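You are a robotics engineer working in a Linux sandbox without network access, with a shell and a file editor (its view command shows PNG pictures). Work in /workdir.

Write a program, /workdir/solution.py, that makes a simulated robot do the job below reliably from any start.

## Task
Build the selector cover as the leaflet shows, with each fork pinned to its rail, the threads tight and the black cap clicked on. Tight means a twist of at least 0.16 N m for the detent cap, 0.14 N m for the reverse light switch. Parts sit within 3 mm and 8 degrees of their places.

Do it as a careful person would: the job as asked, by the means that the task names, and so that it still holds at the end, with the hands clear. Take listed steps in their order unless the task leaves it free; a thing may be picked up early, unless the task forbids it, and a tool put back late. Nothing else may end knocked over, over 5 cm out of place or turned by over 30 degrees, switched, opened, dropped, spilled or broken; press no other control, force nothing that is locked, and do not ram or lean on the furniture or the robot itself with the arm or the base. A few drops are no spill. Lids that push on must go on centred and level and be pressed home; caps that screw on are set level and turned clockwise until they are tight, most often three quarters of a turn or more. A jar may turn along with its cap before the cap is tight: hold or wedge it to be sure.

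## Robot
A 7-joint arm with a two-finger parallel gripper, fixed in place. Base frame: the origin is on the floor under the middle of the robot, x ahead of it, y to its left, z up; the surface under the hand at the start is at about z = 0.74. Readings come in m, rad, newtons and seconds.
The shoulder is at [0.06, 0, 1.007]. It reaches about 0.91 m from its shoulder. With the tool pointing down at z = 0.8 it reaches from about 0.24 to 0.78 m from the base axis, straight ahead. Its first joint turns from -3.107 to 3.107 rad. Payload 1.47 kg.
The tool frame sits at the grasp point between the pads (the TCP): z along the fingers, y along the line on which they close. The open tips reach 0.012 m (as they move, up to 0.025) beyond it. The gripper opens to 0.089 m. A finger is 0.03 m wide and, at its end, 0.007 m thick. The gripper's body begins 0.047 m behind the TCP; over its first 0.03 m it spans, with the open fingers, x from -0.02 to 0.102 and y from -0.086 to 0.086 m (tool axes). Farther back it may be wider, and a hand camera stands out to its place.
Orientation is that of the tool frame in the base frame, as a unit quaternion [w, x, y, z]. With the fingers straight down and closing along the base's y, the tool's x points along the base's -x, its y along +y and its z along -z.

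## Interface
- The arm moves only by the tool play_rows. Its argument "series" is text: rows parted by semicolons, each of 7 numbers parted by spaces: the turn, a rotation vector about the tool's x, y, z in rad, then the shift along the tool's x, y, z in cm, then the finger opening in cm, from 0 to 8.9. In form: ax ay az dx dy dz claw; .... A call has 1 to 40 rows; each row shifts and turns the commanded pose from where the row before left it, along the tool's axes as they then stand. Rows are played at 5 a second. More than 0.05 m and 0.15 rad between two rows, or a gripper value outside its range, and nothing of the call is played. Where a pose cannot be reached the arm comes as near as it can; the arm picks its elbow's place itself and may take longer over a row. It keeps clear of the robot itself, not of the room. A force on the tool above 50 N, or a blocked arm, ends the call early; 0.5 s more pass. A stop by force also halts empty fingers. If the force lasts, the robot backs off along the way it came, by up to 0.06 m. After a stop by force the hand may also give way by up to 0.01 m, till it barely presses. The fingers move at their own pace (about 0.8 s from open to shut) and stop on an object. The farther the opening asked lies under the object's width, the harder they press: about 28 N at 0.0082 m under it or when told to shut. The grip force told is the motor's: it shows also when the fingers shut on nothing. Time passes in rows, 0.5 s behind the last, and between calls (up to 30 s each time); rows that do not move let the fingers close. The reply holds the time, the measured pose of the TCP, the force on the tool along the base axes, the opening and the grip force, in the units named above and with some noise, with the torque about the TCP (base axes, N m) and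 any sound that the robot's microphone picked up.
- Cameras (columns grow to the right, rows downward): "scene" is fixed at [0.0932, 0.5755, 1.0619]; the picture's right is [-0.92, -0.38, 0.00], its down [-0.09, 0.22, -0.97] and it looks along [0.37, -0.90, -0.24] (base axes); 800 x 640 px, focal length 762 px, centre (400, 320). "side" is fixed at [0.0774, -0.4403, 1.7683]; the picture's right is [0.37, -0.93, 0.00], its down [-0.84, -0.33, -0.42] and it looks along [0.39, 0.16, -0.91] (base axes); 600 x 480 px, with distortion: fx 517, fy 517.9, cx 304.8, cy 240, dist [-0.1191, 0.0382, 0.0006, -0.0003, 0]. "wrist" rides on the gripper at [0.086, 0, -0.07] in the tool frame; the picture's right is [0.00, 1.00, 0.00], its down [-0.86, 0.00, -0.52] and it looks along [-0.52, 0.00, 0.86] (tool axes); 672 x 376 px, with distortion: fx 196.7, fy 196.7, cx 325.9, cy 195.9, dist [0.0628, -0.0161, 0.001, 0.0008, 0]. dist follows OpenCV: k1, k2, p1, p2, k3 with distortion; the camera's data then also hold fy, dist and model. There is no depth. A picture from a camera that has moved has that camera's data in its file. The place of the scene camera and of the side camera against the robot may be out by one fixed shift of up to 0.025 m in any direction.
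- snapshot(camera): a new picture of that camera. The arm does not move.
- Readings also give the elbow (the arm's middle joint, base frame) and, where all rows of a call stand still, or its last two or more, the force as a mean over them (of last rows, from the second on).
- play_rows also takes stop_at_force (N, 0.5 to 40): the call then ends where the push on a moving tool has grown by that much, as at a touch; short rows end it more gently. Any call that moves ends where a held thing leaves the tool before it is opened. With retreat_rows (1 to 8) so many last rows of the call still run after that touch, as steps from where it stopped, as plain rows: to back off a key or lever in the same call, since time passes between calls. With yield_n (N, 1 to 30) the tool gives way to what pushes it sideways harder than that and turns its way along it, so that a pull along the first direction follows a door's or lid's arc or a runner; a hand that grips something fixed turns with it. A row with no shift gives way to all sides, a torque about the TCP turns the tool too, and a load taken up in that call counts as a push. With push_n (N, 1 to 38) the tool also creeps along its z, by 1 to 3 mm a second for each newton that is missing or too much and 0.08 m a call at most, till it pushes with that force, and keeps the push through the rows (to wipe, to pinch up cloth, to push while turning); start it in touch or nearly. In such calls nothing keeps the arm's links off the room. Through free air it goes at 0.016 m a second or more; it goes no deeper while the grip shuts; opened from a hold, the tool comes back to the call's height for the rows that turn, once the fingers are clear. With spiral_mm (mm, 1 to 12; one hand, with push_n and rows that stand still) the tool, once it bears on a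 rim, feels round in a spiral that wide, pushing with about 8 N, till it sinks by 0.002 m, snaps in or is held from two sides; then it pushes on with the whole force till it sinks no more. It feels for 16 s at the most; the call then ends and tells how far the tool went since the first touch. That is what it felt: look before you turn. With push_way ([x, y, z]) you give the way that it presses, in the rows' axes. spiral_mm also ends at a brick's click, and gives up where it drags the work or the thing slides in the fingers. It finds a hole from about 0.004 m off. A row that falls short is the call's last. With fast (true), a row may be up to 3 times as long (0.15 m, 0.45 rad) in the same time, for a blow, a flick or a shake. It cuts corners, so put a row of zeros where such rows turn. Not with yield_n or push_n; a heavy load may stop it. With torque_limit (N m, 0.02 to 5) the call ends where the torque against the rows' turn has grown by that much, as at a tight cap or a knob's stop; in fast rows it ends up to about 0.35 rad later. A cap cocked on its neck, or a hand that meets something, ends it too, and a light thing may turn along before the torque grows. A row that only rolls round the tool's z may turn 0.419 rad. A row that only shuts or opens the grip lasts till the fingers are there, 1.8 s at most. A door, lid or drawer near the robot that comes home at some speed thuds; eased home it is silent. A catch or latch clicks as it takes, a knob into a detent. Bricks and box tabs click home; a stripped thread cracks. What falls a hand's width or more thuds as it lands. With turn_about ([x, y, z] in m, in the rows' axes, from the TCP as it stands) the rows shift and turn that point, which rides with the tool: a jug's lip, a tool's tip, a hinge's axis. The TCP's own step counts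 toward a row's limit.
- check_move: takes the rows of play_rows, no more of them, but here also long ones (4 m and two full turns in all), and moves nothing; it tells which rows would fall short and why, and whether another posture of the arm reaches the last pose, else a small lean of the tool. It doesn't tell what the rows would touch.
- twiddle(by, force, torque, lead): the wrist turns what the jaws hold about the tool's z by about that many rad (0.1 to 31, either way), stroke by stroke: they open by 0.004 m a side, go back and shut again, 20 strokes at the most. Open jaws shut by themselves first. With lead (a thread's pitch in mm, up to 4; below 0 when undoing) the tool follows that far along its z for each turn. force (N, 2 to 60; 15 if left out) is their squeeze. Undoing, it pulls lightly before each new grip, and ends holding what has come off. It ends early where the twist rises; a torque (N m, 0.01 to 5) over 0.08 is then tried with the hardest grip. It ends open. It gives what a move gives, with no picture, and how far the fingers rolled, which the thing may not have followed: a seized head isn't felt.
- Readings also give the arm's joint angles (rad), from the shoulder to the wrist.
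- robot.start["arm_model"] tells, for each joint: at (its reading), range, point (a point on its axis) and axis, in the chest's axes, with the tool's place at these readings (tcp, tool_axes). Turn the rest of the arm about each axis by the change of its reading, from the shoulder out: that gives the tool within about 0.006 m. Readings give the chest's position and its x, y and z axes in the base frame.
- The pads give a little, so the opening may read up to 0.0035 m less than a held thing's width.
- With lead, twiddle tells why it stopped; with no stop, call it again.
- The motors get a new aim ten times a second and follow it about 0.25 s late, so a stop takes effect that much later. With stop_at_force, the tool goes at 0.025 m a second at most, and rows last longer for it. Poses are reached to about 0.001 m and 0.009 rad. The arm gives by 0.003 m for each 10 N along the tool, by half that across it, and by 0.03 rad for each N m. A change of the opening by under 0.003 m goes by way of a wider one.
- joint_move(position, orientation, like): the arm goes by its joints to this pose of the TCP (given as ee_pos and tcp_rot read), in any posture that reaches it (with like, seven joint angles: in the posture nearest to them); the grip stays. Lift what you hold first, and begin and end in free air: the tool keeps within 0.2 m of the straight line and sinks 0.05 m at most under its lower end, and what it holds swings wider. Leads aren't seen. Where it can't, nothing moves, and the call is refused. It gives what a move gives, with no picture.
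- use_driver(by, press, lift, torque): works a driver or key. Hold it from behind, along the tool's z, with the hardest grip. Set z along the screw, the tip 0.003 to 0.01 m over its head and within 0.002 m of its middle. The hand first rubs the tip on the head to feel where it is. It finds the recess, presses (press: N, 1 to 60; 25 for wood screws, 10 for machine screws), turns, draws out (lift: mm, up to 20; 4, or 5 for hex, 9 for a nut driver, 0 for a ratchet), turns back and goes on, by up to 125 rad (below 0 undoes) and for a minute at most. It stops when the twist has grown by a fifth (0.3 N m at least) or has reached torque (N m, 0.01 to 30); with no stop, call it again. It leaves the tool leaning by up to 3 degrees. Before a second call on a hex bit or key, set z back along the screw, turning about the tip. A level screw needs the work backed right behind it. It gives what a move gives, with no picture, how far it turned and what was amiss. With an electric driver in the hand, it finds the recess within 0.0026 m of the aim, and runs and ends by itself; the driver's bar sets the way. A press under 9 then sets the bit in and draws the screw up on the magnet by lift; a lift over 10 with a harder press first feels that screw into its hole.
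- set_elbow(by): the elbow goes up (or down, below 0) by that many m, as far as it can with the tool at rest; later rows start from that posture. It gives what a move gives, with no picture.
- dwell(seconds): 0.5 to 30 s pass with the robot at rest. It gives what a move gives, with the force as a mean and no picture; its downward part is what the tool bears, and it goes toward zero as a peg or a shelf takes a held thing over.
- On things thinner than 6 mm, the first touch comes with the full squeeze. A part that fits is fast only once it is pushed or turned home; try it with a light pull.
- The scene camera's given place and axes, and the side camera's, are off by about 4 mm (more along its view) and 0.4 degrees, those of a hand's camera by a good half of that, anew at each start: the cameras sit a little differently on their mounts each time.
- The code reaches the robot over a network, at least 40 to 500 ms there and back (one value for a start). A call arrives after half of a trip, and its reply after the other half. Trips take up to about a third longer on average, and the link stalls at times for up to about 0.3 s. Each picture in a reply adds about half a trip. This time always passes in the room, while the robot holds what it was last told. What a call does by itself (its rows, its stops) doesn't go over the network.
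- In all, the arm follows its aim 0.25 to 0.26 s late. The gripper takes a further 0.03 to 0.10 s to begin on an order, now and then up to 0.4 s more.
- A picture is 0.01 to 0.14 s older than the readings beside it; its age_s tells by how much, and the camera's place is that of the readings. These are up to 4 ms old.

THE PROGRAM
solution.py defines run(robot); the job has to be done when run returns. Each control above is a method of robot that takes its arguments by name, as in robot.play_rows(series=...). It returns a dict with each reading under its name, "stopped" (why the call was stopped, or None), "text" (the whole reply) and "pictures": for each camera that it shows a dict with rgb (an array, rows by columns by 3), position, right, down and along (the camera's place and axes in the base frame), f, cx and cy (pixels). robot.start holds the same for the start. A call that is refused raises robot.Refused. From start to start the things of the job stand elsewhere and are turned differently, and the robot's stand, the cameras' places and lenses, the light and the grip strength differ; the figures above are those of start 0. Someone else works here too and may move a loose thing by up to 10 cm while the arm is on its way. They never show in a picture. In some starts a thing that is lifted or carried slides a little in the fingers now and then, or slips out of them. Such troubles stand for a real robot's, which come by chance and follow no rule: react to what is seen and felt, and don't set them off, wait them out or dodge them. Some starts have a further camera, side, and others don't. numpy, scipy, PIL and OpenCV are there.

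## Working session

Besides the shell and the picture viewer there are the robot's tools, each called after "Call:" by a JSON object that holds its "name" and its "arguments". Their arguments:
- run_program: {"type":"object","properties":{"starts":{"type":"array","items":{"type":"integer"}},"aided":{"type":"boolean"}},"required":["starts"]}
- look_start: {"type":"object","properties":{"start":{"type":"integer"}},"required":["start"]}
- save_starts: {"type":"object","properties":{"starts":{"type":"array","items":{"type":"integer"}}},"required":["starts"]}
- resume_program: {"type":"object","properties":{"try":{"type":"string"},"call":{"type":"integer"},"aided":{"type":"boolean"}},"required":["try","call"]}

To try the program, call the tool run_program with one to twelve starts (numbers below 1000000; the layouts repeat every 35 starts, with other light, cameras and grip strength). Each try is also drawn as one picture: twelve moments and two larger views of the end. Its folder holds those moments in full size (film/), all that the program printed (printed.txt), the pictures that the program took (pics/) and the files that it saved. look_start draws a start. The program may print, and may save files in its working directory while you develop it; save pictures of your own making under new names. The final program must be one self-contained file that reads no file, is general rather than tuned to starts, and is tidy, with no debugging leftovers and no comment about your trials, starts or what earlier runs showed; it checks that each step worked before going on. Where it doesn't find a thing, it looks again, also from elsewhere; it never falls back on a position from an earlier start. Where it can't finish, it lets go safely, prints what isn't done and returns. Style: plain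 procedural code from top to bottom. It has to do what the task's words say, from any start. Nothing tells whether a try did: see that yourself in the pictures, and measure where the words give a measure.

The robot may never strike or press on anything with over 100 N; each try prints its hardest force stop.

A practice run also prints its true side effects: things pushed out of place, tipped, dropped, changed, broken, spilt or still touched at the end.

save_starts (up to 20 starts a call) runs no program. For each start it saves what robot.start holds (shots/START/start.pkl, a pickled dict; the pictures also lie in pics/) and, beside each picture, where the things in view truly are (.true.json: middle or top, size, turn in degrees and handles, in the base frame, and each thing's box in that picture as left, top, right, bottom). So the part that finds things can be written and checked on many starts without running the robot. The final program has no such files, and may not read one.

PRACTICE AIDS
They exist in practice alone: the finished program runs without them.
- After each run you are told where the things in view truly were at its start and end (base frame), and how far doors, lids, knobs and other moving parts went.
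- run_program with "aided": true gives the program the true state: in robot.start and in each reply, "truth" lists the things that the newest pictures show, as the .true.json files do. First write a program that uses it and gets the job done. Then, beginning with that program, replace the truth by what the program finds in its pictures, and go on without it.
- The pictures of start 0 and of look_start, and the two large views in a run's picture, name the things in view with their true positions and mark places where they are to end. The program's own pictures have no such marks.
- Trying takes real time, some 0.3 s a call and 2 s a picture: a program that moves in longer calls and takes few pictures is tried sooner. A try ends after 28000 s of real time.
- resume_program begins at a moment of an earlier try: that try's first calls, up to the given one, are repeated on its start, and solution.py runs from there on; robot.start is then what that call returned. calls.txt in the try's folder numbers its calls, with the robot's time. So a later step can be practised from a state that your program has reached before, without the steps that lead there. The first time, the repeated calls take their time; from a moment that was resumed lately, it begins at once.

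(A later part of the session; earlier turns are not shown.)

```bash
cd /workdir; cat src/i_planning.py src/j_handling.py
```

```text
# ---------------------------------------------------------------- choosing a grasp

# Where each part may be gripped: point, closing axis, width, axis of symmetry, like turns about it, cost.
GRIPS = {'pin': [((0, 0, 29.3), X, 12.6, Z, 24, 0)],
         'plunger': [((0, 0, 23), X, 11.8, Z, 24, 0), ((0, 0, 16), X, 11.8, Z, 24, 0.3)],
         'spring': [((0, 0, 8), X, 10.4, Z, 24, 0)],
         'cap': [((0, 0, 11), X, 28.6, Z, 24, 0.4), ((0, 0, 19), X, 28.6, Z, 24, 0.2), ((0, 0, 27), X, 28.2, Z, 24, 0)],
         'breather': [((0, 0, 8), X, 19.6, Z, 24, 0)],
         'interlock': [((0, 0, 27), X, 14, Z, 24, 0)],
         'switch': [((0, 0, 17), Y, 23.9, Z, 6, 0), ((0, 0, 28), X, 19.6, Z, 24, 0.5)],
         'fork': [((0, -6, 14), X, 24, Z, 1, 0), ((0, 0, 14), Y, 38, Z, 1, 0.5)],
         'rail': [((0, y, 0), X, 12, Y, 24, (y - 18) / 40) for y in (18, 34, 52, 72)] + [((0, -15, 0), X, 19.6, Y, 1, 3)]}
PLAY = 0.010


def grips_of(cell, name):
    """A part's grips, each as tool poses in the part's frame: by lean about the closing axis and by spot on the pad."""
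    grips, skin = [], cell.shapes[name].skin[::2, 0]
    side, depth = np.array([(u, d) for u in (0, -5, 5, -9, 9, -12, 12) for d in (5, 2, 3.5, 7, 10)]).T
    for point, closing, width, axis, turns, cost in GRIPS[name.split()[-1]]:
        point, width = np.array(point) * MM, width * MM
        leans = turn(np.outer(np.arange(24) * 15 * DEG, closing)) @ axes_from(-Z, np.cross(Z, closing))
        if turns == 1:
            leans = np.concatenate([leans, leans @ turn(np.pi * Z)])
        spots = np.outer(side * MM, X) + np.outer(tip_reach(width) - depth * MM, Z)
        holds = pose(point - (leans @ spots.T).transpose(0, 2, 1), leans[:, None])
        proud = skin[abs((skin - point) @ closing) > width / 2 + 0.0008]
        x, _, z = np.moveaxis((proud - holds[:, :, None, :3, 3]) @ holds[..., :3, :3], -1, 0)
        fouls = ((abs(x) < 0.016) & (z < tip_reach(width) + 0.0005)).any(-1)
        costs = cost + 0.8 * (side / 12) ** 2 + np.interp(depth, (2, 3.5, 5, 7), (2, 0.5, 0.15, 0)) + np.where(fouls, np.inf, 0)
        grips.append(Record(holds=holds, costs=costs, width=width, axis=axis, turns=turns, closing=closing))
    return grips


def pose_costs(cell, chart, tools, opening, slack=0.0):
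    """Costs of tool poses (in rows of one orientation), and how far each has to stay short, up to `slack`."""
    lean, skew = np.arccos(np.clip(-tools[:, 0, 2, 2], -1, 1)), np.arcsin(np.clip(abs(tools[:, 0, 2, 1]), 0, 1))
    costs, lifts = np.full(tools.shape[:2], np.inf), np.zeros(tools.shape[:2])
    rows = np.flatnonzero((lean < 70 * DEG) & (skew < 33 * DEG))
    if len(rows):
        room = arm_room(cell, chart, np.vstack([tools[rows, 0], shifted(tools[rows, 0], 0.06 * Z)])).reshape(2, -1).min(0)
        cost = (lean[rows] / 0.8) ** 2 + (skew[rows] / 0.25) ** 2 + np.interp(room, (-0.04, 0.1, 0.4), (2, 0.5, 0))
        for failed in cell.shunned:
            cost += 6 * np.exp(-np.sum(((tools[rows, 0] - failed) / [0.4, 0.4, 0.4, 0.04]) ** 2, (1, 2)))
        costs[rows] = np.where(room > -0.04, cost, np.inf)[:, None]
    fingers, links, body = hand_points(round(opening / MM))
    for points, heights, gap in ((fingers[:48], chart.fine, 1), (body, chart.wide, 4), (links, chart.near, 2), (fingers, chart.fine, 1)):
        left = np.isfinite(costs)
        lifts[left] = np.maximum(lifts[left], rise(heights, tools[left], points) + gap * MM)
        costs[lifts > slack] = np.inf
    left = np.isfinite(costs)
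    for points, heights in ((fingers[::2], chart.near), (links[::2], chart.wide)):
        costs[left] += rise(heights, tools[left], points) > lifts[left]
    return costs + 250 * lifts, lifts


def turn_costs(cell, charts, poses, grip, turns, slack=0.0):
    """Costs of holding a part through its poses, for each like turn of the grip; also those holds and their lifts."""
    R = poses[0][:3, :3]
    across = np.cross(grip.axis, grip.closing)
    level = np.arctan2(-(R @ grip.closing)[2], (R @ across)[2]) if turns == 24 else 0
    holds = pose(0 * X, turn(np.outer(level + np.arange(turns) * 2 * np.pi / turns, grip.axis)))[:, None, None] @ grip.holds
    rated = [pose_costs(cell, chart, (T @ holds).reshape(-1, *holds.shape[2:]), grip.width + PLAY, slack) for chart, T in zip(charts, poses)]
    costs, lifts = np.mean(rated, 0).reshape(2, *holds.shape[:3])
    return costs, holds, lifts


def charts_with(cell, part, poses):
    others = [other for other in cell.parts if other is not part]
    return [chart_of(cell, others + [thing_at(cell, part.name, T)]) for T in poses]


def station(cell, part, poses, slack=0.0, grips=None):
    """For each way to grip a part: the cost of the best like turn that holds it through the poses."""
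    charts, fields = charts_with(cell, part, poses), []
    for grip in grips or cell.grips[part.name]:
        turns = grip.turns if poses[0] is part.pose or grip.turns == 1 else 24
        costs, holds, lifts = (a.reshape(turns, -1, *a.shape[3:]) for a in turn_costs(cell, charts, poses, grip, turns, slack))
        best = costs.argmin(0), np.arange(costs.shape[1])
        fields.append((costs[best] + grip.costs.ravel() / 2, np.float32(holds[best]), lifts[best], np.full(costs.shape[1], grip.width)))
    costs, holds, lifts, widths = map(np.concatenate, zip(*fields))
    return Record(poses=poses, costs=costs, holds=holds, lifts=lifts, widths=widths, slack=slack)


def transfer(start, end):
    """The best grasp that serves at two stations."""
    k = np.argmin(start.costs + end.costs)
    hold, end_hold = (pose(T[:3, 3], Rotation.from_matrix(T[:3, :3]).as_matrix()) for T in (start.holds[k], end.holds[k]))
    return Record(cost=start.costs[k] + end.costs[k], hold=hold, width=start.widths[k], end=end,
                  goal=end.poses[0] @ end_hold @ inverse(hold), lift=end.lifts[k])


def in_corridor(cell, points):
    """Which points lie where a rail and the fingers that hold it have to pass."""
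    x, y, _ = np.moveaxis(apply(inverse(cell.cover.pose), points), -1, 0)
    return (abs(x) < 0.075) & (y > -0.24) & (y < 0) & (sum(part.placed and part.name == 'rail' for part in cell.parts) < 2)


def clear_spots(cell, part):
    """The three clearest spots within easy reach, and a map in cells of 5 mm of the room around each point."""
    points = grid(5)
    unknown = [thing_at(cell, 'cap', pose(lead.point)) for lead in cell.leads]
    chart = chart_of(cell, [other for other in cell.parts if other is not part] + unknown)
    heights, (along, depth, _) = height_at(chart.near, points), np.moveaxis(apply(inverse(cell.bench), points), -1, 0)
    free = (abs(along) < 0.5) & (depth > 0.02) & (depth < 0.45) & ~in_corridor(cell, points)
    clearance = 0.005 * sum(cv2.distanceTransform(np.uint8(free & (abs(heights - level) < MM)), cv2.DIST_L2, 5) for level in (TABLE, TABLE + 0.01))
    merit = np.minimum(clearance, 0.05) - 0.15 * np.maximum(abs(np.linalg.norm((points - SHOULDER)[..., :2], axis=-1) - 0.48), 0.08)
    spots = []
    for _ in range(3):
        k = np.unravel_index(merit.argmax(), merit.shape)
        spots.append(points[k] + (heights[k] - TABLE) * Z)
        merit[np.linalg.norm(points - spots[-1], axis=-1) < 0.12] = -1
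    return spots, clearance


def spare_poses(cell, part):
    """Poses in which a part can be set down for a while: on the clearest spots, and in the boards' sockets."""
    stands = [] if part.name in ('pin', 'plunger', 'rail', 'interlock') else [np.eye(3)]
    lies = [] if part.name in ('big fork', 'small fork', 'switch') else [turn((-1 if part.name == 'rail' else 90) * DEG * X)]
    poses, (spots, clearance) = [], clear_spots(cell, part)
    for spot in spots:
        for rest in stands + lies:
            for yaw in np.arange(0, 360, 360 if rest[2, 2] == 1 and 'fork' not in part.name else 60) * DEG:
                R = turn((bearing(spot - SHOULDER) + np.pi / 2 + yaw) * Z) @ rest
                T = pose(spot - (R @ part.shape.middle) * [1, 1, 0] - (part.shape.corners @ R[2]).min() * Z, R)
                if sample(clearance, (apply(T, part.shape.edges[::9, 0]) - CORNER)[:, :2] / 0.005 - 0.5).min() > 0.008:
                    poses.append(T)
    for board, s in zip(cell.boards, (1, -1)):
        if part.name in ('pin', 'plunger') and len(cell.shunned) < 4:
            T = board.pose @ pose(np.array([s * (85 if part.name == 'pin' else 25), -15, 10]) * MM)
            crowded = any(depth_in(other.shape, apply(inverse(other.pose) @ T, 0.015 * Z[None])).max() > -0.015
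                          for other in cell.parts if other is not part)
            if not crowded and not in_corridor(cell, T[:3, 3]):
                poses.append(T)
    return poses


def in_socket(part, T):
    return part.name in ('pin', 'plunger') and T[2, 2] > 0.9


def spare_stations(cell, part):
    return [station(cell, part, [T], 0.005 if in_socket(part, T) else 0.001) for T in spare_poses(cell, part)]


def next_move(cell, part, goals):
    """The first move of the cheapest way to one of the goal stations, by way of spare places if need be."""
    start = station(cell, part, [part.pose])
    moves = [transfer(start, goal) for goal in goals]
    if 5 < min(move.cost for move in moves) and np.isfinite(start.costs).any():
        spares = spare_stations(cell, part)
        onward = np.array([3 + min(np.min(spare.costs + goal.costs) for goal in goals) for spare in spares])
        links = np.array([[3 + np.min(one.costs + other.costs) for other in spares] for one in spares])
        for spare, rest, row in zip(spares, onward, links):
            moves.append(transfer(start, spare))
            moves[-1].cost += min(rest, np.min(row + onward))
    return min(moves, key=lambda move: move.cost)


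# ---------------------------------------------------------------- handling parts

def reach(cell, T):
    if not descend(cell, T):
        raise Setback('the hand met something on its way down')


def descend(cell, T):
    """Lowers the tool straight down to a pose and sets it there exactly; returns False where it touches on the way."""
    over = shifted(T, max(0, cell.aim[2, 3] - T[2, 3]) * Z)
    if max(gap_between(cell.aim, over)) > 0.002:
        move(cell, line(cell.aim, over))
    if play(cell, line(cell.aim, T, 0.004), stop_at_force=3):
        return gap_between(cell.tool, T)[0] < 0.003
    settle(cell, T)
    return True


def withdraw(cell):
    move(cell, line(cell.aim, aloft(cell, chart_of(cell, cell.parts), cell.aim), 0.012))


def holds(cell, width):
    return cell.reply['gripper_force'] > 4 and -0.0035 < cell.reply['grip_width'] - width < 0.003


def shut_on(cell, part, width, squeeze=0.0085):
    set_claw(cell, width - squeeze)
    if not holds(cell, width):
        raise Setback(f'the fingers did not close on the {part.name}')


def take(cell, part, hold, width):
    """Grips a part with the tool at `hold` in the part's frame; the first time, only if a last look still shows it there."""
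    cell.claw, part.misses = width + PLAY, part.misses + 1
    travel(cell, chart_of(cell, cell.parts), part.pose @ hold)
    seen = thing_at(cell, part.name, part.pose)
    others = cell.large + [other for other in cell.parts if other is not part]
    if part.misses == 1 and 0 < fit(cell, [look(cell)], seen, spread(0.5, 1), others, reaches=(2, 1.5)) < 0.3:
        raise Setback(f'the {part.name} is no longer where it was')
    reach(cell, part.pose @ hold)
    shut_on(cell, part, width)
    part.misses = 0


def pick_up(cell, part, plan):
    """Takes a part up; the jaws centre it, but leave it as it lies between the pads."""
    take(cell, part, plan.hold, plan.width)
    miss = inverse(cell.tool) @ part.pose @ plan.hold
    part.in_hand = pose(miss[:3, 3] * [1, 0, 1], turn(turn_of(miss[:3, :3]) * Y)) @ inverse(plan.hold)
    part.width, cell.held = plan.width, part
    forget(cell, part)
    withdraw(cell)


def hanging(cell, views, slide=0, swing=0):
    """Fits the held part in the tool's frame, from where a slide (mm) and a swing (degrees) between the pads would leave it."""
    part, sag, moved = cell.held, axes_from(Y, -cell.tool[2, :3]), bool(slide or swing)
    errors = [(0.5 + 2 * moved) * MM, (0.5 + 0.3 * moved) * MM, 0.15 * MM, 0.3 * DEG, 0.3 * DEG, (0.7 + 4 * moved) * DEG]
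    frame = np.kron(np.eye(2), sag)
    swung = turned(part.in_hand, swing * DEG * Y, (tip_reach(part.width) - 0.005) * Z)
    guess = thing_at(cell, part.name, shifted(swung, slide * MM * sag[:, 0]))
    support = fit(cell, [Record(**vars(view) | {'stated': CAMERA}) for view in views], guess,
                  frame @ np.diag(np.square(errors)) @ frame.T, reaches=(3, 2, 1.5, 1.5))
    guess.evidence = (support - 0.45) * guess.outline / len(views) if support else -np.inf
    return guess


def measure_held(cell):
    """Looks at the held part against three backgrounds; returns the views. A part that has swung far is a setback."""
    part, chart, here = cell.held, chart_of(cell, cell.parts), cell.aim
    views = [look(cell)]
    for by in ((12, 12, 0), (-6, -16, 0)):
        move(cell, line(cell.aim, aloft(cell, chart, here @ pose(np.array(by) * MM))))
        views.append(look(cell))
    if not holds(cell, part.width):
        raise Setback(f'the {part.name} is no longer between the fingers')
    steady = hanging(cell, views)
    guesses = [hanging(cell, views, slide) for slide in (2.5, 5, 8)]
    guesses += [hanging(cell, views, 1, side * swing) for swing in (7, 15, 25, 37, 50, 70) for side in (-1, 1)]
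    best = max(guesses, key=lambda guess: guess.evidence)
    before, part.in_hand = part.in_hand, (best if best.evidence > steady.evidence + 15 else steady).pose
    part.pose = cell.tool @ part.in_hand
    if gap_between(before, part.in_hand)[1] > 10 * DEG:
        raise Setback(f'the {part.name} has swung between the fingers')
    return views


def line_up(cell, local):
    """Carries the held part over a pose in the cover's frame and looks at both; returns the tool pose that puts it there."""
    travel(cell, chart_of(cell, cell.parts), cell.cover.pose @ local @ inverse(cell.held.in_hand))
    track_cover(cell, measure_held(cell))
    return cell.cover.pose @ local @ inverse(cell.held.in_hand)


def wiggle(cell, way, force):
    """Presses lightly along a way, feeling around in a widening spiral; returns whether the tool sank."""
    start, angles = cell.tool[:3, 3], np.sqrt(np.arange(61) * 11.0)
    spiral = 0.08 * MM * angles[:, None] * heading(angles) @ axes_from(way, cell.tool[:3, 1]).T
    for first in range(0, 60, 4):
        play(cell, [shifted(cell.aim, by - spiral[first]) for by in spiral[first + 1:first + 5]],
             push_n=force, push_way=(way @ cell.aim[:3, :3]).tolist())
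        if (cell.tool[:3, 3] - start) @ way > 0.002:
            return True
    return False


def sink(cell, T, depth, lift, leeway):
    """Lowers the held part into a hole, feeling around where it is held up; returns whether it got to `lift` over the pose."""
    reach(cell, shifted(T, (depth + 0.004) * Z))
    for _ in range(3):
        feel(cell, (T[2, 3] + (lift if lift > 0.0005 else -0.002) - cell.tool[2, 3]) * Z, 3.5, 0.001)
        if cell.tool[2, 3] - T[2, 3] < lift + leeway:
            return True
        if not wiggle(cell, -Z, 3):
            break
    return False


def let_go(cell):
    part, cell.held = cell.held, None
    part.pose = cell.tool @ part.in_hand
    cell.parts.append(part)
    set_claw(cell, part.width + PLAY)
    withdraw(cell)


def feel(cell, by, force, step=0.0012):
    """Creeps along a shift till the tool is pushed back; returns whether it was."""
    return bool(play(cell, line(cell.aim, shifted(cell.aim, by), step), stop_at_force=force))


def work_in(cell, way, force):
    """Presses along a way, feeling around where the part is held up, till it sinks no more."""
    play(cell, [cell.aim] * 3, push_n=force, spiral_mm=2, push_way=(way @ cell.aim[:3, :3]).tolist())


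def set_down(cell, plan):
    """Puts the held part on a spare place, and lets go where it is felt to bear."""
    part = cell.held
    travel(cell, chart_of(cell, cell.parts), plan.goal @ inverse(part.in_hand))
    measure_held(cell)
    T = plan.goal @ inverse(part.in_hand)
    if plan.end and in_socket(part, plan.goal):
        if not sink(cell, T, 0.016, plan.lift, 0.004):
            raise Setback(f'the {part.name} does not go into its socket')
    elif descend(cell, shifted(T, (plan.lift + 0.006) * Z)):
        feel(cell, -0.009 * Z, 2.5)
    let_go(cell)


def put_aside(cell):
    """Sets the held part down in a way that it can rest, if its grasp allows that, else just as it hangs."""
    part, hold = cell.held, inverse(cell.held.in_hand)
    grip = Record(**vars(cell.grips[part.name][0]) | dict(holds=hold[None, None], costs=np.zeros(1), width=part.width, closing=hold[:3, 1]))
    grip.closing = unit(np.cross(grip.axis, np.cross(grip.closing, grip.axis)))
    here, spares = Record(costs=np.zeros(1), holds=hold[None], widths=[part.width]), spare_poses(cell, part)
    plans = [transfer(here, station(cell, part, [T], 0.005, [grip])) for T in spares]
    spot = clear_spots(cell, part)[0][0]
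    tool = pose(spot + 0.027 * Z, turn(bearing(spot - SHOULDER) * Z) @ DOWN)
    hangs = shifted(tool @ part.in_hand, max(0, spot[2] - apply(tool @ part.in_hand, part.shape.corners)[:, 2].min()) * Z)
    set_down(cell, min(plans + [Record(cost=12, goal=hangs, lift=0, end=None)], key=lambda plan: plan.cost))


def search_offsets(first, second):
    """Sideways shifts at which to try a fit again."""
    return [radius * MM * (np.cos(angle) * first + np.sin(angle) * second) for radius, angle in
            [(0, 0), (0, 0)] + [(0.9, k * np.pi / 2) for k in (0, 2, 1, 3)] + [(1.7, k * np.pi / 2 + 0.8) for k in (0, 2, 1, 3)]]


def lower_in(cell, step, plan):
    local = inverse(cell.cover.pose) @ plan.goal
    for _ in range(3):
        if sink(cell, line_up(cell, local), step.depth, plan.lift, step.leeway):
            return let_go(cell)
    raise Setback(f'the {step.name} does not go into its seat')


def poke(cell, part, spot, way, distance, force):
    """Pushes a part at a spot with the shut fingers for a distance; returns how much of that is left."""
    level = abs(way[2]) < 0.5
    spins = (90, 270) if level else np.arange(0, 360, 15)
    axes = np.array([cell.cover.pose[:3, :3] @ turn(spin * DEG * Z) @ turn(tilt * DEG * Y) @ DOWN for spin in spins for tilt in (0, -8, 8, -16, 16)])
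    tips = (hand_points(0)[0] - tip_reach(0) * Z) @ axes.transpose(0, 2, 1)
    leads = np.where(np.linalg.norm(np.cross(tips, way), axis=2) < (0.013 if level else 0.007), tips @ way, -1).max(1)
    tools = pose(spot - np.outer(leads, way) - tip_reach(0) * axes[..., 2], axes)[:, None]
    others = chart_of(cell, [other for other in cell.parts if other is not part])
    costs = sum(pose_costs(cell, others, shifted(tools, along * way), 0)[0] for along in (-0.005, distance))
    if not np.isfinite(costs).any():
        raise Setback(f'there is no room to push the {part.name}')
    T, cell.claw = tools[costs.argmin(), 0], 0.0
    travel(cell, chart_of(cell, cell.parts), shifted(T, -0.005 * way))
    reach(cell, shifted(T, -0.005 * way))
    feel(cell, (distance + 0.009 + 0.0004 * force) * way, force, 0.002)
    for _ in range(2):
        if (cell.tool[:3, 3] - T[:3, 3]) @ way < distance - 0.003:
            work_in(cell, way, min(force, 8))
    left = distance - (cell.tool[:3, 3] - T[:3, 3]) @ way
    move(cell, line(cell.aim, shifted(cell.aim, -0.004 * way)))
    withdraw(cell)
    return max(left, 0)


def recover(cell):
    """After a setback: frees the hand and lifts it clear, and shuns the pose that it was sent to."""
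    cell.shunned.append(cell.target)
    if cell.held and not holds(cell, cell.held.width):
        part, cell.held = cell.held, None
        part.pose = shifted(cell.tool @ part.in_hand, (TABLE + 0.01 - middle_of(thing_at(cell, part.name, cell.tool @ part.in_hand))[2]) * Z)
        cell.parts.append(part)
    if not cell.held:
        set_claw(cell, max(cell.claw, cell.reply['grip_width'] + PLAY))
    withdraw(cell)
    if cell.cover.lost:
        refind_cover(cell)
    if cell.held:
        put_aside(cell)
```

```bash
cd /workdir; cat src/k_building.py; cat dev/w.py dev/b.sh dev/env2.py dev/env.py
```

```text
# ---------------------------------------------------------------- the rails

RAIL_OUT, RAIL_IN = -0.134, -0.073


def clear_corridor(cell, seat):
    """Sets aside the loose parts that stand in the way of a rail."""
    point = apply(seat, -0.09 * Y)
    refresh(cell, close_views(cell, point * [1, 1, 0] + (TABLE + 0.015) * Z, 3, 0.18), point, 0.13)
    for _ in range(8):
        for part in [part for part in cell.parts if not part.placed]:
            x, y, z = apply(inverse(seat) @ part.pose, part.shape.edges[:, 0]).T
            if np.any((z > -0.014) & (y > -0.17) & (y < 0) & (abs(x) < np.where(y > -0.13, 0.03, 0.016))):
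                break
        else:
            return
        part = closely_seen(cell, part.name, middle_of(part))
        if part:
            start = station(cell, part, [part.pose])
            plan = min((transfer(start, spare) for spare in spare_stations(cell, part)), key=lambda plan: plan.cost, default=None)
            if not plan or np.isinf(plan.cost):
                raise Setback(f'the {part.name} cannot be taken out of the way of the rail')
            pick_up(cell, part, plan)
            set_down(cell, plan)


def slide_in(cell, step, plan):
    """Feeds the held rail through the front post and its fork, as far as the fingers have room."""
    local, chart = inverse(cell.cover.pose) @ plan.goal, chart_of(cell, cell.parts)
    line_up(cell, shifted(local, -RAIL_OUT * Y))
    T, way = cell.cover.pose @ local @ inverse(cell.held.in_hand), cell.cover.pose[:3, 1]
    travel(cell, chart, T)
    reach(cell, T)
    lengths = np.arange(RAIL_IN - RAIL_OUT, 0.09, 0.001)
    clear = rise(chart.near, shifted(T, np.outer(lengths, way)), np.vstack(hand_points(round((plan.width + PLAY) / MM)))) < 0
    length = lengths[max(np.argmin(np.append(clear, False)) - 1, 0)]
    for offset in search_offsets(Z, cell.cover.pose[:3, 0]):
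        gone = (cell.tool[:3, 3] - T[:3, 3]) @ way
        move(cell, line(cell.aim, shifted(cell.aim, offset)))
        if not feel(cell, (length - gone) * way, 7, 0.0015):
            return let_go(cell)
        gone = (cell.tool[:3, 3] - T[:3, 3]) @ way
        move(cell, line(cell.aim, shifted(T, (gone - 0.004) * way)))
    if gone > 0.05:
        return let_go(cell)
    move(cell, line(cell.aim, T, 0.004))
    raise Setback('the rail does not go through its fork')


def roll_of(part, seat):
    """How far a rail is rolled from having its pin hole upright."""
    hole = seat[:3, :3].T @ part.pose[:3, 2]
    return wrap(2 * np.arctan2(hole[0], hole[2])) / 2


def home_rail(cell, step, part, seat):
    """Turns a rail that sticks in the cover till its pin hole stands upright, then pushes it home."""
    roll, out = roll_of(part, seat), -(inverse(seat) @ part.pose)[1, 3]
    square = seat @ pose(-out * Y)
    if abs(roll) > 18 * DEG:
        poses = [square @ pose(0 * Y, turn(angle * Y)) for angle in (roll, roll - np.clip(roll, -45 * DEG, 45 * DEG))]
        shaft = station(cell, part, poses, grips=cell.grips['rail'][:1])
        plan = transfer(shaft, shaft)
        if np.isinf(plan.cost):
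            raise Setback('there is no room to turn the rail')
        part.pose = poses[0]
        take(cell, part, plan.hold, plan.width)
        part.pose = poses[1]
        move(cell, spaced(lambda f: turned(cell.aim, f * turn_of(poses[1][:3, :3] @ poses[0][:3, :3].T), seat[:3, 3]), 0.01, 0.08))
    elif abs(roll) > 4 * DEG and not hasattr(part, 'squared'):
        head = station(cell, part, [square], grips=cell.grips['rail'][-1:])
        plan = transfer(head, head)
        if np.isinf(plan.cost):
            raise Setback('there is no room to square the rail')
        part.pose = square
        take(cell, part, plan.hold, plan.width)
        part.squared = True
    elif out > 0.0012:
        out = poke(cell, part, apply(part.pose, -0.0248 * Y) - 0.004 * Z, seat[:3, 1], out, 7)
        part.pose = seat @ pose(-out * Y, turn(roll * Y))
        return False
    else:
        return True
    set_claw(cell, plan.width + PLAY)
    withdraw(cell)
    return False


# ---------------------------------------------------------------- the threads

PITCH = 0.0015


def stroke_of(cell, part, low):
    """The longest clockwise stroke for which there is room, down to the pose `low`: its first hold and its angle."""
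    grip = cell.grips[part.name][0]
    leans = [0, 1, 23, 2, 22]
    few = Record(**vars(grip) | dict(holds=grip.holds[leans][:, [0, 2, 3]]))
    poses = [part.pose, low]
    costs, holds, _ = turn_costs(cell, charts_with(cell, part, poses), poses, few, 24)
    step, options = 24 // grip.turns, []
    for lean, depth in np.ndindex(costs.shape[1:]):
        for first in range(0, 24, step):
            run = costs[(first - np.arange(24)) % 24, lean, depth]
            length = min(np.argmin(np.append(np.isfinite(run), False)) - 1, 21) // step * step
            if length > 1:
                options.append((run[:length + 1].mean() + 20 / length + 3 * (lean > 0) - 0.3 * depth, first, lean, depth, length))
    if not options:
        raise Setback(f'there is no room to turn the {part.name}')
    _, first, lean, depth, length = min(options)
    return holds[first, lean, depth], length * 15 * DEG


def twist(cell, axis, angle, sink, row, **options):
    """Turns the tool clockwise about an upright axis, sinking as it goes; returns the angle reached and any stop."""
    before, start = cell.reply['joint angles'][6], cell.tool
    stop = play(cell, spaced(lambda f: shifted(turned(cell.aim, -f * angle * Z, axis), -f * sink * Z), 0.02, row), **options)
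    reached, rolled = -turn_of(cell.tool[:3, :3] @ start[:3, :3].T)[2], cell.reply['joint angles'][6] - before
    return reached + 2 * np.pi * round((rolled - reached) / (2 * np.pi)), stop


def torque_about(cell, axis):
    reply = cell.robot.dwell(seconds=0.5)
    return reply['wrist_torque'][2] + np.cross(cell.tool[:3, 3] - axis, reply['force'])[2]


def tighten(cell, axis, angle, enough, width):
    """Turns on in small steps till the twist is enough or the stroke ends, then opens; returns the highest twist held."""
    torques, highest = [0, 0], 0
    while len(torques) * 0.035 < angle and highest < enough:
        move(cell, [turned(cell.aim, -0.035 * Z, axis)])
        torques.append(torque_about(cell, axis))
        highest = max(highest, np.mean(torques[-3:]))
    set_claw(cell, width + PLAY)
    return highest - np.mean([torque_about(cell, axis) for _ in range(6)])


def screw_down(cell, step, part, seat):
    """Runs a threaded part down stroke by stroke, then tightens it and measures the twist."""
    high, grip, axis = (inverse(seat) @ part.pose)[2, 3], cell.grips[part.name][0], seat[:3, 3]
    if part.twist > step.twist + 0.015 and high < 0.002:
        return True
    low = pose(axis, turn(bearing(part.pose[:3, 0]) * Z))
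    part.pose = shifted(low, high * Z)
    hold, angle = stroke_of(cell, part, low)
    take(cell, part, hold, grip.width)
    facet, used = 2 * np.pi / grip.turns, 0
    for _ in range(int(30 / angle) + 2):
        sink = np.clip(high, 0, PITCH * (angle - used) / (2 * np.pi))
        reached, stop = twist(cell, axis, angle - used, sink + 0.0003, 0.14, torque_limit=0.09)
        high -= sink * reached / (angle - used)
        part.pose = shifted(turned(low, -(used + reached) * Z, axis), high * Z)
        back = facet * np.floor((used + reached) / facet + 0.15)
        used += reached - back
        set_claw(cell, grip.width + PLAY)
        twist(cell, axis, -back, 0, 0.42, fast=True)
        settle(cell, shifted(turned(low, -used * Z, axis), high * Z) @ hold)
        shut_on(cell, part, grip.width)
        if stop:
            break
    start = cell.tool
    part.twist = tighten(cell, axis, min(angle - used, 1.6), step.twist + 0.07, grip.width)
    part.pose = turned(part.pose, turn_of(cell.tool[:3, :3] @ start[:3, :3].T) * Z, axis)
    withdraw(cell)
    return False


# ---------------------------------------------------------------- the other seats

def press_home(cell, step, part, seat):
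    """Presses a part down that has not sunk to its seat, or that has yet to click."""
    high = (inverse(seat) @ part.pose)[2, 3]
    if high < 0.0013 and (part.name != 'breather' or cell.clicks):
        return True
    if not step.press:
        part.placed = False
        raise Setback(f'the {part.name} does not lie in its seat')
    poke(cell, part, apply(seat, (high + part.shape.corners[:, 2].max()) * Z), -Z, high, step.press)
    return False


# ---------------------------------------------------------------- the job

def step_of(name, place, depth, **details):
    """A step: the part, its seat in the cover's frame, and how deep it goes in (mm).

    `slack` is how far short of the seat the fingers may let go, `leeway` how far short it may stop, and
    `thread` how far it stands over its seat before it is screwed down.
    """
    axes = turn(np.pi / 2 * Y) if name == 'interlock' else np.eye(3)
    usual = dict(slack=0, leeway=0.0015, thread=0, press=0, enter=lower_in, finish=press_home)
    return Record(name=name, seat=pose(np.array(place) * MM, axes), depth=depth * MM, **usual | details)


def leaflet_steps():
    sides = (-34, 34)
    return [step_of('big fork', (-34, -11, 27.6), 4), step_of('small fork', (34, -11, 27.6), 4),
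            *[step_of('rail', (x, -62, 40), 0, enter=slide_in, finish=home_rail) for x in sides],
            *[step_of('pin', (x, -21, 29.4), 23, slack=0.012, leeway=0.004, press=12) for x in sides],
            step_of('interlock', (-27, -53, 39.7), 20),
            *[step_of('plunger', (x, 50, 44.5), 18, slack=0.008, leeway=0.004, press=5) for x in sides],
            *[step_of('spring', (x, 50, 72.3), 11, slack=0.005, leeway=0.003, press=3) for x in sides],
            *[step_of('cap', (x, 50, 54), 30, thread=0.005, twist=0.16, finish=screw_down) for x in sides],
            step_of('switch', (-90, -38, 20), 6, thread=0.004, twist=0.14, finish=screw_down),
            step_of('breather', (90, -38, 26.7), 9, leeway=0.004, press=22)]


def goals_of(cell, step, part):
    """The stations at which a step's part can be handed over to the cover."""
    seat = cell.cover.pose @ shifted(step.seat, step.thread * Z)
    if step.name == 'rail':
        return [station(cell, part, [seat @ pose(RAIL_OUT * Y), seat @ pose(RAIL_IN * Y)])]
    ends = [seat] + [seat @ turned(pose(), np.pi * X, part.shape.middle)] * (step.name in ('spring', 'interlock'))
    return [station(cell, part, [T], step.slack) for T in ends]


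def bring(cell, step):
    """Moves a step's part into the cover and returns it, or to a spare place on its way there."""
    if step.name == 'rail':
        clear_corridor(cell, cell.cover.pose @ step.seat)
    part = locate(cell, step.name)
    goals = goals_of(cell, step, part)
    plan = next_move(cell, part, goals)
    if np.isinf(plan.cost):
        part.misses += 1
        raise Setback(f'there is no way to grip the {step.name}')
    pick_up(cell, part, plan)
    if not any(plan.end is goal for goal in goals):
        return set_down(cell, plan)
    step.enter(cell, step, plan)
    part.placed = True
    if (inverse(cell.cover.pose @ step.seat) @ part.pose)[2, 2] < 0:
        part.pose = part.pose @ turned(pose(), np.pi * (Y if step.name == 'rail' else X), part.shape.middle)
    return part


def stances_in(step, part, seat, wide):
    """Poses in which a part that was put in may stand; `wide` adds the unlikely ones."""
    if step.name == 'rail':
        return [part.pose @ pose(y * MM * Y, turn(roll * Y)) for y in range(-48 if wide else -4, 9, 4) for roll in (0, np.pi / 2)]
    highs = np.arange(0, (step.depth if wide else part.pose[2, 3] - seat[2, 3]) + 0.004, 0.0025)
    poses = [pose(seat[:3, 3] + high * Z, part.pose[:3, :3]) for high in highs]
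    leans = [lean * DEG * heading(way * DEG) for lean in (12, 28) for way in np.arange(0, 360, 60)] * wide
    return poses + [turned(T, lean, T[:3, 3]) for T in poses[::2] for lean in leans]


def inspect(cell, step, part):
    """Finds how a part that was put in stands in the cover; a setback if it is not in line with its seat."""
    others, axis = cell.large + [other for other in cell.parts if other is not part], 1 if step.name == 'rail' else 2
    for wide in (False, True):
        views = close_views(cell, part.pose[:3, 3] if step.name == 'rail' else middle_of(part), 2 + 2 * wide)
        track_cover(cell, views)
        seat = cell.cover.pose @ step.seat
        guesses = [thing_at(cell, part.name, T) for T in [part.pose] + stances_in(step, part, seat, wide)]
        supports = [fit(cell, views, guess, spread(1.5, 3), others, reaches=(3, 2, 1.5, 1.5)) for guess in guesses]
        found = guesses[np.argmax(supports)].pose
        off = inverse(seat) @ found
        aside = np.delete(apply(off, part.shape.middle) - part.shape.middle, axis)
        if max(supports) > 0.4 and np.linalg.norm(aside) < 0.0025 and off[axis, axis] > np.cos(7 * DEG):
            part.pose = found
            return seat
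    part.pose, part.placed = found, False
    raise Setback(f'the {part.name} is not in line with its seat')


def carry_out(cell, step):
    """Works at one step of the leaflet till it is seen to be done."""
    part, cell.shunned = None, []
    for _ in range(30):
        try:
            if cell.upset:
                recover(cell)
            cell.upset = False
            if not (part and part.placed):
                part = bring(cell, step)
            if part and step.finish(cell, step, part, inspect(cell, step, part)):
                return
        except Setback as setback:
            print(f'{step.name}: {setback}')
            cell.upset = True
            if len(cell.shunned) > 8:
                break
    raise Setback(f'the {step.name} could not be fitted')


def get_bearings(cell):
    for phase in (0, 0.27, -0.27):
        try:
            return find_fixtures(cell, phase)
        except Setback as setback:
            print(f'Looking again: {setback}')
    raise Setback('the cover and the things around it could not be found')


def stand_clear(cell):
    """Sets down what is still in the hand, and lifts the hand."""
    for _ in range(4):
        try:
            if cell.held or cell.upset:
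                recover(cell)
            break
        except Setback as setback:
            print(f'Letting go: {setback}')
    play(cell, line(cell.aim, shifted(cell.aim, 0.05 * Z)))


def connect(robot):
    cell = Record(robot=robot, model=robot.start['arm_model'], shapes=all_shapes(), mount=np.eye(4), claw=WIDE, in_step=True, held=None,
                  clicks=0, upset=False, shunned=[], parts=[], leads=[], boards=[], large=[], clutter=np.uint16(0))
    cell.grips = {name: grips_of(cell, name) for name in COUNTS}
    note(cell, robot.start, tool_of(robot.start))
    return cell


def run(robot):
    cell, steps = connect(robot), leaflet_steps()
    try:
        get_bearings(cell)
        survey(cell)
        while steps:
            carry_out(cell, steps[0])
            steps.pop(0)
    except Setback as setback:
        print(f'Stopped: {setback}. Not done: {", ".join(step.name for step in steps)}.')
    stand_clear(cell)

# ---- dev wrapper (logging, state saving, resume)
import pickle,time,resource,traceback,os,warnings,builtins
np.set_printoptions(precision=2,suppress=True,linewidth=200)
G=Record(calls=0,pics=0,cell=None,depth=0,truth=None,looks=[])
def L(*a):
    t=G.cell.reply['t'] if G.cell else 0
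    with open('log.txt','a') as f: builtins.print('%d %.0f %.0f'%(G.calls,t,time.process_time()),' '*G.depth,*a,file=f)
warnings.showwarning=lambda m,*a,**k:L('WARN',m,''.join(traceback.format_stack()[-6:-2]))
def print(*a):
    L('PRINT',*a)
    if 'Stopped' in str(a[0]): builtins.print(*a)
class Spy:
    def __init__(s,r): s.r=r;s.start=r.start;s.Refused=r.Refused
    def __getattr__(s,n):
        f=getattr(s.r,n)
        def g(**k):
            G.calls+=1
            try: r=f(**k)
            except s.Refused as e: L('REFUSED',n,str(e)[:200]);raise
            if n=='snapshot':
                G.pics+=1;p=r['pictures']['wrist'];G.looks.append(({k:v for k,v in p.items() if k!='rgb'},G.cell.reply['grip_width'],G.cell.reply['t']))
                if 'truth' in r: G.truth=r['truth']
            h=[l for l in r['text'].splitlines() if 'heard' in l or 'left the' in l]
            if h: L('HEARD',h)
            return r
        return g
def P(T): return '%s r%s'%(T[:3,3]*1000,turn_of(T[:3,:3])/DEG)
def PW(T): return '%s tilt %.0f'%((T[:3,3]*1000).round(0),np.arccos(np.clip(T[2,2],-1,1))/DEG)
def show(v):
    if isinstance(v,Record):
        if hasattr(v,'seat'): return 'step:'+v.name
        if hasattr(v,'shape'): return '<%s %s m%.2f>'%(v.name,PW(v.pose),v.merit)
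        if hasattr(v,'hold'): return '<plan c%.1f lift %.1f hold %s>'%(v.cost,v.lift*1000,P(inverse(v.hold)))
        return ''
    if isinstance(v,np.ndarray): return PW(v) if v.shape==(4,4) else str(v*1000) if v.shape==(3,) else ''
    if isinstance(v,float): return '%.4f'%v
    if isinstance(v,tuple): return '('+', '.join(map(show,v))+')'
    return str(v) if isinstance(v,(str,int,bool,np.bool_)) else ''
def spy(name,post=None,quiet=False):
    f=globals()[name]
    def g(*a,**k):
        if not quiet: L(name,*[s for s in map(show,a[1:]) if s])
        G.depth+=1
        try: r=f(*a,**k)
        finally: G.depth-=1
        m=post(r,*a) if post else show(r)
        if m: L(name,'->',m)
        return r
    globals()[name]=g
def offs(cell,step,part): return P(inverse(cell.cover.pose@step.seat)@part.pose)
for n in 'locate pick_up set_down put_aside lower_in slide_in poke recover clear_corridor home_rail screw_down press_home refind_cover'.split(): spy(n)
spy('next_move',quiet=True);spy('stroke_of',lambda r,*a:'%s %.0f deg'%(P(inverse(r[0])),r[1]/DEG),True)
spy('twist',lambda r,c,*a:'%.2f %s tq %s F %s z %.1f w %.1f gf %.0f'%(r[0],(r[1] or '')[:30],c.reply['wrist_torque'][2],c.reply['force'],c.tool[2,3]*1000,c.reply['grip_width']*1000,c.reply['gripper_force']) if a[1]>0 else '',True)
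TQ=[];_tq=torque_about
def torque_about(c,a): TQ.append(_tq(c,a));return TQ[-1]
def _t(r,*a): m='%.3f %s'%(r,[int(100*t) for t in TQ]);TQ.clear();return m
spy('tighten',_t,True)
spy('survey',lambda r,c,*a:'missing %s leads %d mem %d'%(missing(c),len(c.leads),resource.getrusage(0).ru_maxrss/1e3))
spy('find_fixtures',lambda r,c,*a:'mount %s cover %s'%(c.mount[:3,3]*1000,P(c.cover.pose)))
spy('inspect',lambda r,c,s,p:offs(c,s,p),True)
spy('shut_on',lambda r,c,p,*a:'w %.1f f %.0f F %s'%(c.reply['grip_width']*1000,c.reply['gripper_force'],c.reply['force']) if G.depth<1 or not hasattr(p,'placed') or not p.placed else '',True)
spy('feel',lambda r,c,*a:'%s tool %s F %s'%(r,apply(inverse(c.cover.pose),c.tool[:3,3])*1000,np.array(c.reply['force'])@c.cover.pose[:3,:3]),True)
_mh=measure_held;_hg=hanging;G.hyp=[];G.held=[]
TN={'big fork':'big shift fork','small fork':'small shift fork','rail':'selector rail','pin':'fork pin','plunger':'detent plunger','spring':'detent spring','interlock':'interlock plunger','cap':'detent cap','switch':'reverse light switch','breather':'breather cap'}
def hanging(c,v,*a):
    g=_hg(c,v,*a);G.hyp.append((g.evidence,a));return g
def true_of(p,T):
    m=apply(T,p.shape.middle);ts=[t for t in (G.truth or []) if t['name']==TN[p.name] and 'centre' in t]
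    return min(ts,key=lambda t:np.linalg.norm(t['centre']-m)) if ts else None
def measure_held(cell):
    p=cell.held;a=p.in_hand;G.hyp=[]
    try: return _mh(cell)
    finally:
        b=p.in_hand;m=p.shape.middle;t=true_of(p,cell.tool@b)
        if G.hyp:
            e,h=max(G.hyp[1:]);G.held.append(dict(call=G.calls,pics=G.pics,name=p.name,before=a,after=b,width=p.width,tool=cell.tool,truth=t,hyp=G.hyp))
            L('held d',((apply(b,m)-apply(a,m))*1000).round(1),'sw %.1f'%(turn_of(b[:3,:3]@a[:3,:3].T)[1]/DEG),'ev %.0f alt %+.0f'%(G.hyp[0][0],e-G.hyp[0][0]),h,
              *(['TRUE',((apply(inverse(cell.tool),np.array(t['centre']))-apply(b,m))*1000).round(1),'tilt',t.get('tilt'),'vs %.0f'%(np.arccos(np.clip((cell.tool@b)[2,2],-1,1))/DEG)] if t else []))
G.wig=[];WIG=1
def _w(r,c,*a):
    m='%s n%d %s'%(r,len(G.wig),np.array(G.wig[-WIG:]).round(1).tolist());G.wig=[];return m
spy('wiggle',_w,True)
_mc=move_cover
def move_cover(cell,T):
    d,a=gap_between(T,cell.cover.pose)
    if d>0.0005 or a>0.4*DEG: L('cover moved',P(inverse(cell.cover.pose)@T))
    _mc(cell,T)
_play=play
def play(cell,poses,**o):
    s=_play(cell,poses,**o)
    if 'push_n' in o and 'spiral_mm' not in o: G.wig.append([*apply(inverse(cell.cover.pose),cell.tool[:3,3])*1000,*np.array(cell.reply['force'])@cell.cover.pose[:3,:3]])
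    if 'spiral_mm' in o: L('F',cell.reply['force'])
    if 'spiral_mm' in o: L('SPIRAL',apply(inverse(cell.cover.pose),cell.tool[:3,3])*1000,[l for l in cell.reply['text'].splitlines() if 'spiral' in l or 'touch' in l],s)
    elif s and not('torque_limit' in o): L('STOP',s[:60],'F',cell.reply['force'],'left %.1f'%(gap_between(cell.tool,poses[-1])[0]*1000))
    return s
_route=route
def route(cell,chart,goal):
    try: return _route(cell,chart,goal)
    except Setback: L('NOROUTE',stance_of(cell.aim),stance_of(goal));raise
def dump(cell,name,**k):
    d={a:b for a,b in vars(cell).items() if a not in('robot','shapes','grips','places')}
    class Pk(pickle.Pickler):
        def persistent_id(s,o):
            for n,sh in cell.shapes.items():
                if o is sh: return n
    import gzip
    with gzip.open(name,'wb',1) as f: Pk(f).dump(dict(cell=d,places=np.float32(cell.places),calls=G.calls,pics=G.pics,**k))
def undump(cell,name):
    import gzip
    class Un(pickle.Unpickler):
        def persistent_load(s,n): return cell.shapes[n]
    D=Un(gzip.open(name)).load();vars(cell).update(D['cell']);cell.places=np.float64(D['places']);return D
_connect=connect
def connect(robot):
    G.cell=cell=_connect(Spy(robot))
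    if RESUME:
        D=undump(cell,RESUME);[vars(p).update(vars(thing_at(cell,p.name,p.pose))|vars(p)) for p in cell.parts];G.calls,G.pics=D['calls'],D['pics']
        globals()['leaflet_steps']=lambda f=leaflet_steps:f()[D['done']:]
        G.done=D['done'];globals()['find_fixtures']=lambda *c:None;sv=survey
        def once(c,*a): globals()['survey']=sv
        globals()['survey']=once
    return cell
G.done=0
_co=carry_out
def carry_out(cell,step):
    if G.done==0 and not RESUME: pickle.dump(dict(looks=G.looks,mount=cell.mount,fix={t.name:t.pose for t in cell.large+cell.boards},bench=cell.bench),open('survey0.pkl','wb'))
    dump(cell,'state%d.gz'%G.done,done=G.done);L('=== STEP',G.done,step.name)
    if G.done>=STOP_AT: raise Setback('dev stop')
    _co(cell,step);G.done+=1
_run=run
def run(robot):
    try: _run(robot)
    except Exception: L(traceback.format_exc());builtins.print('CRASH')
    pickle.dump(G.held,open('held.pkl','wb'));pickle.dump(G.looks,open('looks.pkl','wb'));L('END mem',resource.getrusage(0).ru_maxrss/1e3)
#!/bin/bash
# usage: b.sh [STOP_AT] [RUN_DIR_PREFIX STEP]  -> solution.py with the dev wrapper; prints the call to resume from
cd /workdir; R=None
if [ -n "$2" ]; then d=$(ls -d runs/$2* | tail -1); R="'/workdir/$d/state$3.gz'"; echo $d; grep "=== STEP $3 " $d/log.txt; fi
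echo "STOP_AT=${1:-99};RESUME=$R" > tmp/cfg.py
bash dev/build.sh tmp/cfg.py dev/w.py
exec(open('/workdir/dev/env.py').read())
def load(s):
    d=sorted(glob.glob(f'/workdir/runs/*_start{s}/survey.pkl'))[-1];D=pickle.load(open(d,'rb'))
    fs=sorted(glob.glob(os.path.dirname(d)+'/pics/*wrist.png'))[1:];V=[]
    for f,(p,w,t) in zip(fs,D['looks']):
        p=dict(p);p['rgb']=cv2.imread(f)[:,:,::-1];v=view_of(p,w);v.t=t;V.append(v)
    return D,V
NAMES={'big shift fork':'big fork','small shift fork':'small fork','selector rail':'rail','fork pin':'pin','detent plunger':'plunger','detent spring':'spring','interlock plunger':'interlock','detent cap':'cap','reverse light switch':'switch','breather cap':'breather','selector cover':'cover'}
SHAPES=all_shapes()
def mock(s,views=True):
    D,V=load(s);st=pickle.load(open(f'/workdir/shots/{s%35}/start.pkl','rb'))
    cell=Record(model=st['arm_model'],claw=WIDE,mount=D['mount'],shapes=SHAPES,held=None,clicks=0,in_step=True,parts=[],bench=D['bench'],phantoms=[],leads=[])
    note(cell,st,tool_of(st));F={n:thing_at(cell,n,T) for n,T in D['fix'].items()}
    cell.cover=F['cover'];cell.large=[F['cover'],F['leaflet']];cell.boards=[F['left board'],F['right board']]
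    cell.places,cell.clutter=map_bench(cell,V[:D['n']-5])
    return cell,V[D['n']:]
import sys,glob,json,pickle,time,os
sys.path.insert(0,'/workdir');sys.path.insert(0,'/workdir/dev')
for _f in sorted(glob.glob('/workdir/src/*.py')): exec(compile(open(_f).read(),_f,'exec'))
np.set_printoptions(precision=4,suppress=True,linewidth=200)
from tools_montage import montage
from tools_truth import truth
import cam as _cam
def pkview(path,opening=0.0887):
    r=pickle.load(open(path,'rb')); return view_of(list(r['pictures'].values())[0],opening)
def fview(path,opening=0.0887): return view_of(_cam.load(path),opening)
def survey(s):
    d=pickle.load(open(f'/workdir/runs/008_start{s}/survey.pkl','rb'))
    fs=sorted(glob.glob(f'/workdir/runs/008_start{s}/pics/*wrist.png'))[1:]
    out=[]
    for f,(tag,p,_,_,claw) in zip(fs,d['views']):
        p=dict(p);p['rgb']=cv2.imread(f)[:,:,::-1];v=view_of(p,0.0887);v.tag=tag;out.append(v)
    return out
def overlay(cell,view,things,scale=3,pad=15,others=(),box_=None,col=(0,0,255),draw=True):
    px=np.vstack([pixels_of(cell,view,apply(t.pose,t.shape.corners)) for t in things])
    h,w=view.rgb.shape[:2]
    x0,y0=np.clip(px.min(0)-pad,0,[w-2,h-2]).astype(int);x1,y1=np.clip(px.max(0)+pad,[x0+2,y0+2],[w,h]).astype(int)
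    if box_: x0,y0,x1,y1=box_
    im=cv2.resize(np.ascontiguousarray(view.rgb[y0:y1,x0:x1,::-1]),None,fx=scale,fy=scale,interpolation=cv2.INTER_CUBIC)
    for t in things if draw else []:
        idx=seen_edges(cell,view,t,[o for o in list(things)+list(others) if o is not t])
        if not len(idx): continue
        p=pixels_of(cell,view,apply(t.pose,t.shape.edges[idx,0]))
        for u in ((p-[x0,y0]+0.5)*scale-0.5).round().astype(int):
            if 0<=u[0]<im.shape[1] and 0<=u[1]<im.shape[0]: im[u[1]:u[1]+1+(scale>3),u[0]:u[0]+1+(scale>3)]=col
    return im
def flat(x,y,yaw,z=0.74): return pose([x,y,z],turn(yaw*Z))
def mounts(): return pickle.load(open('/workdir/tmp/mounts.pkl','rb'))
```

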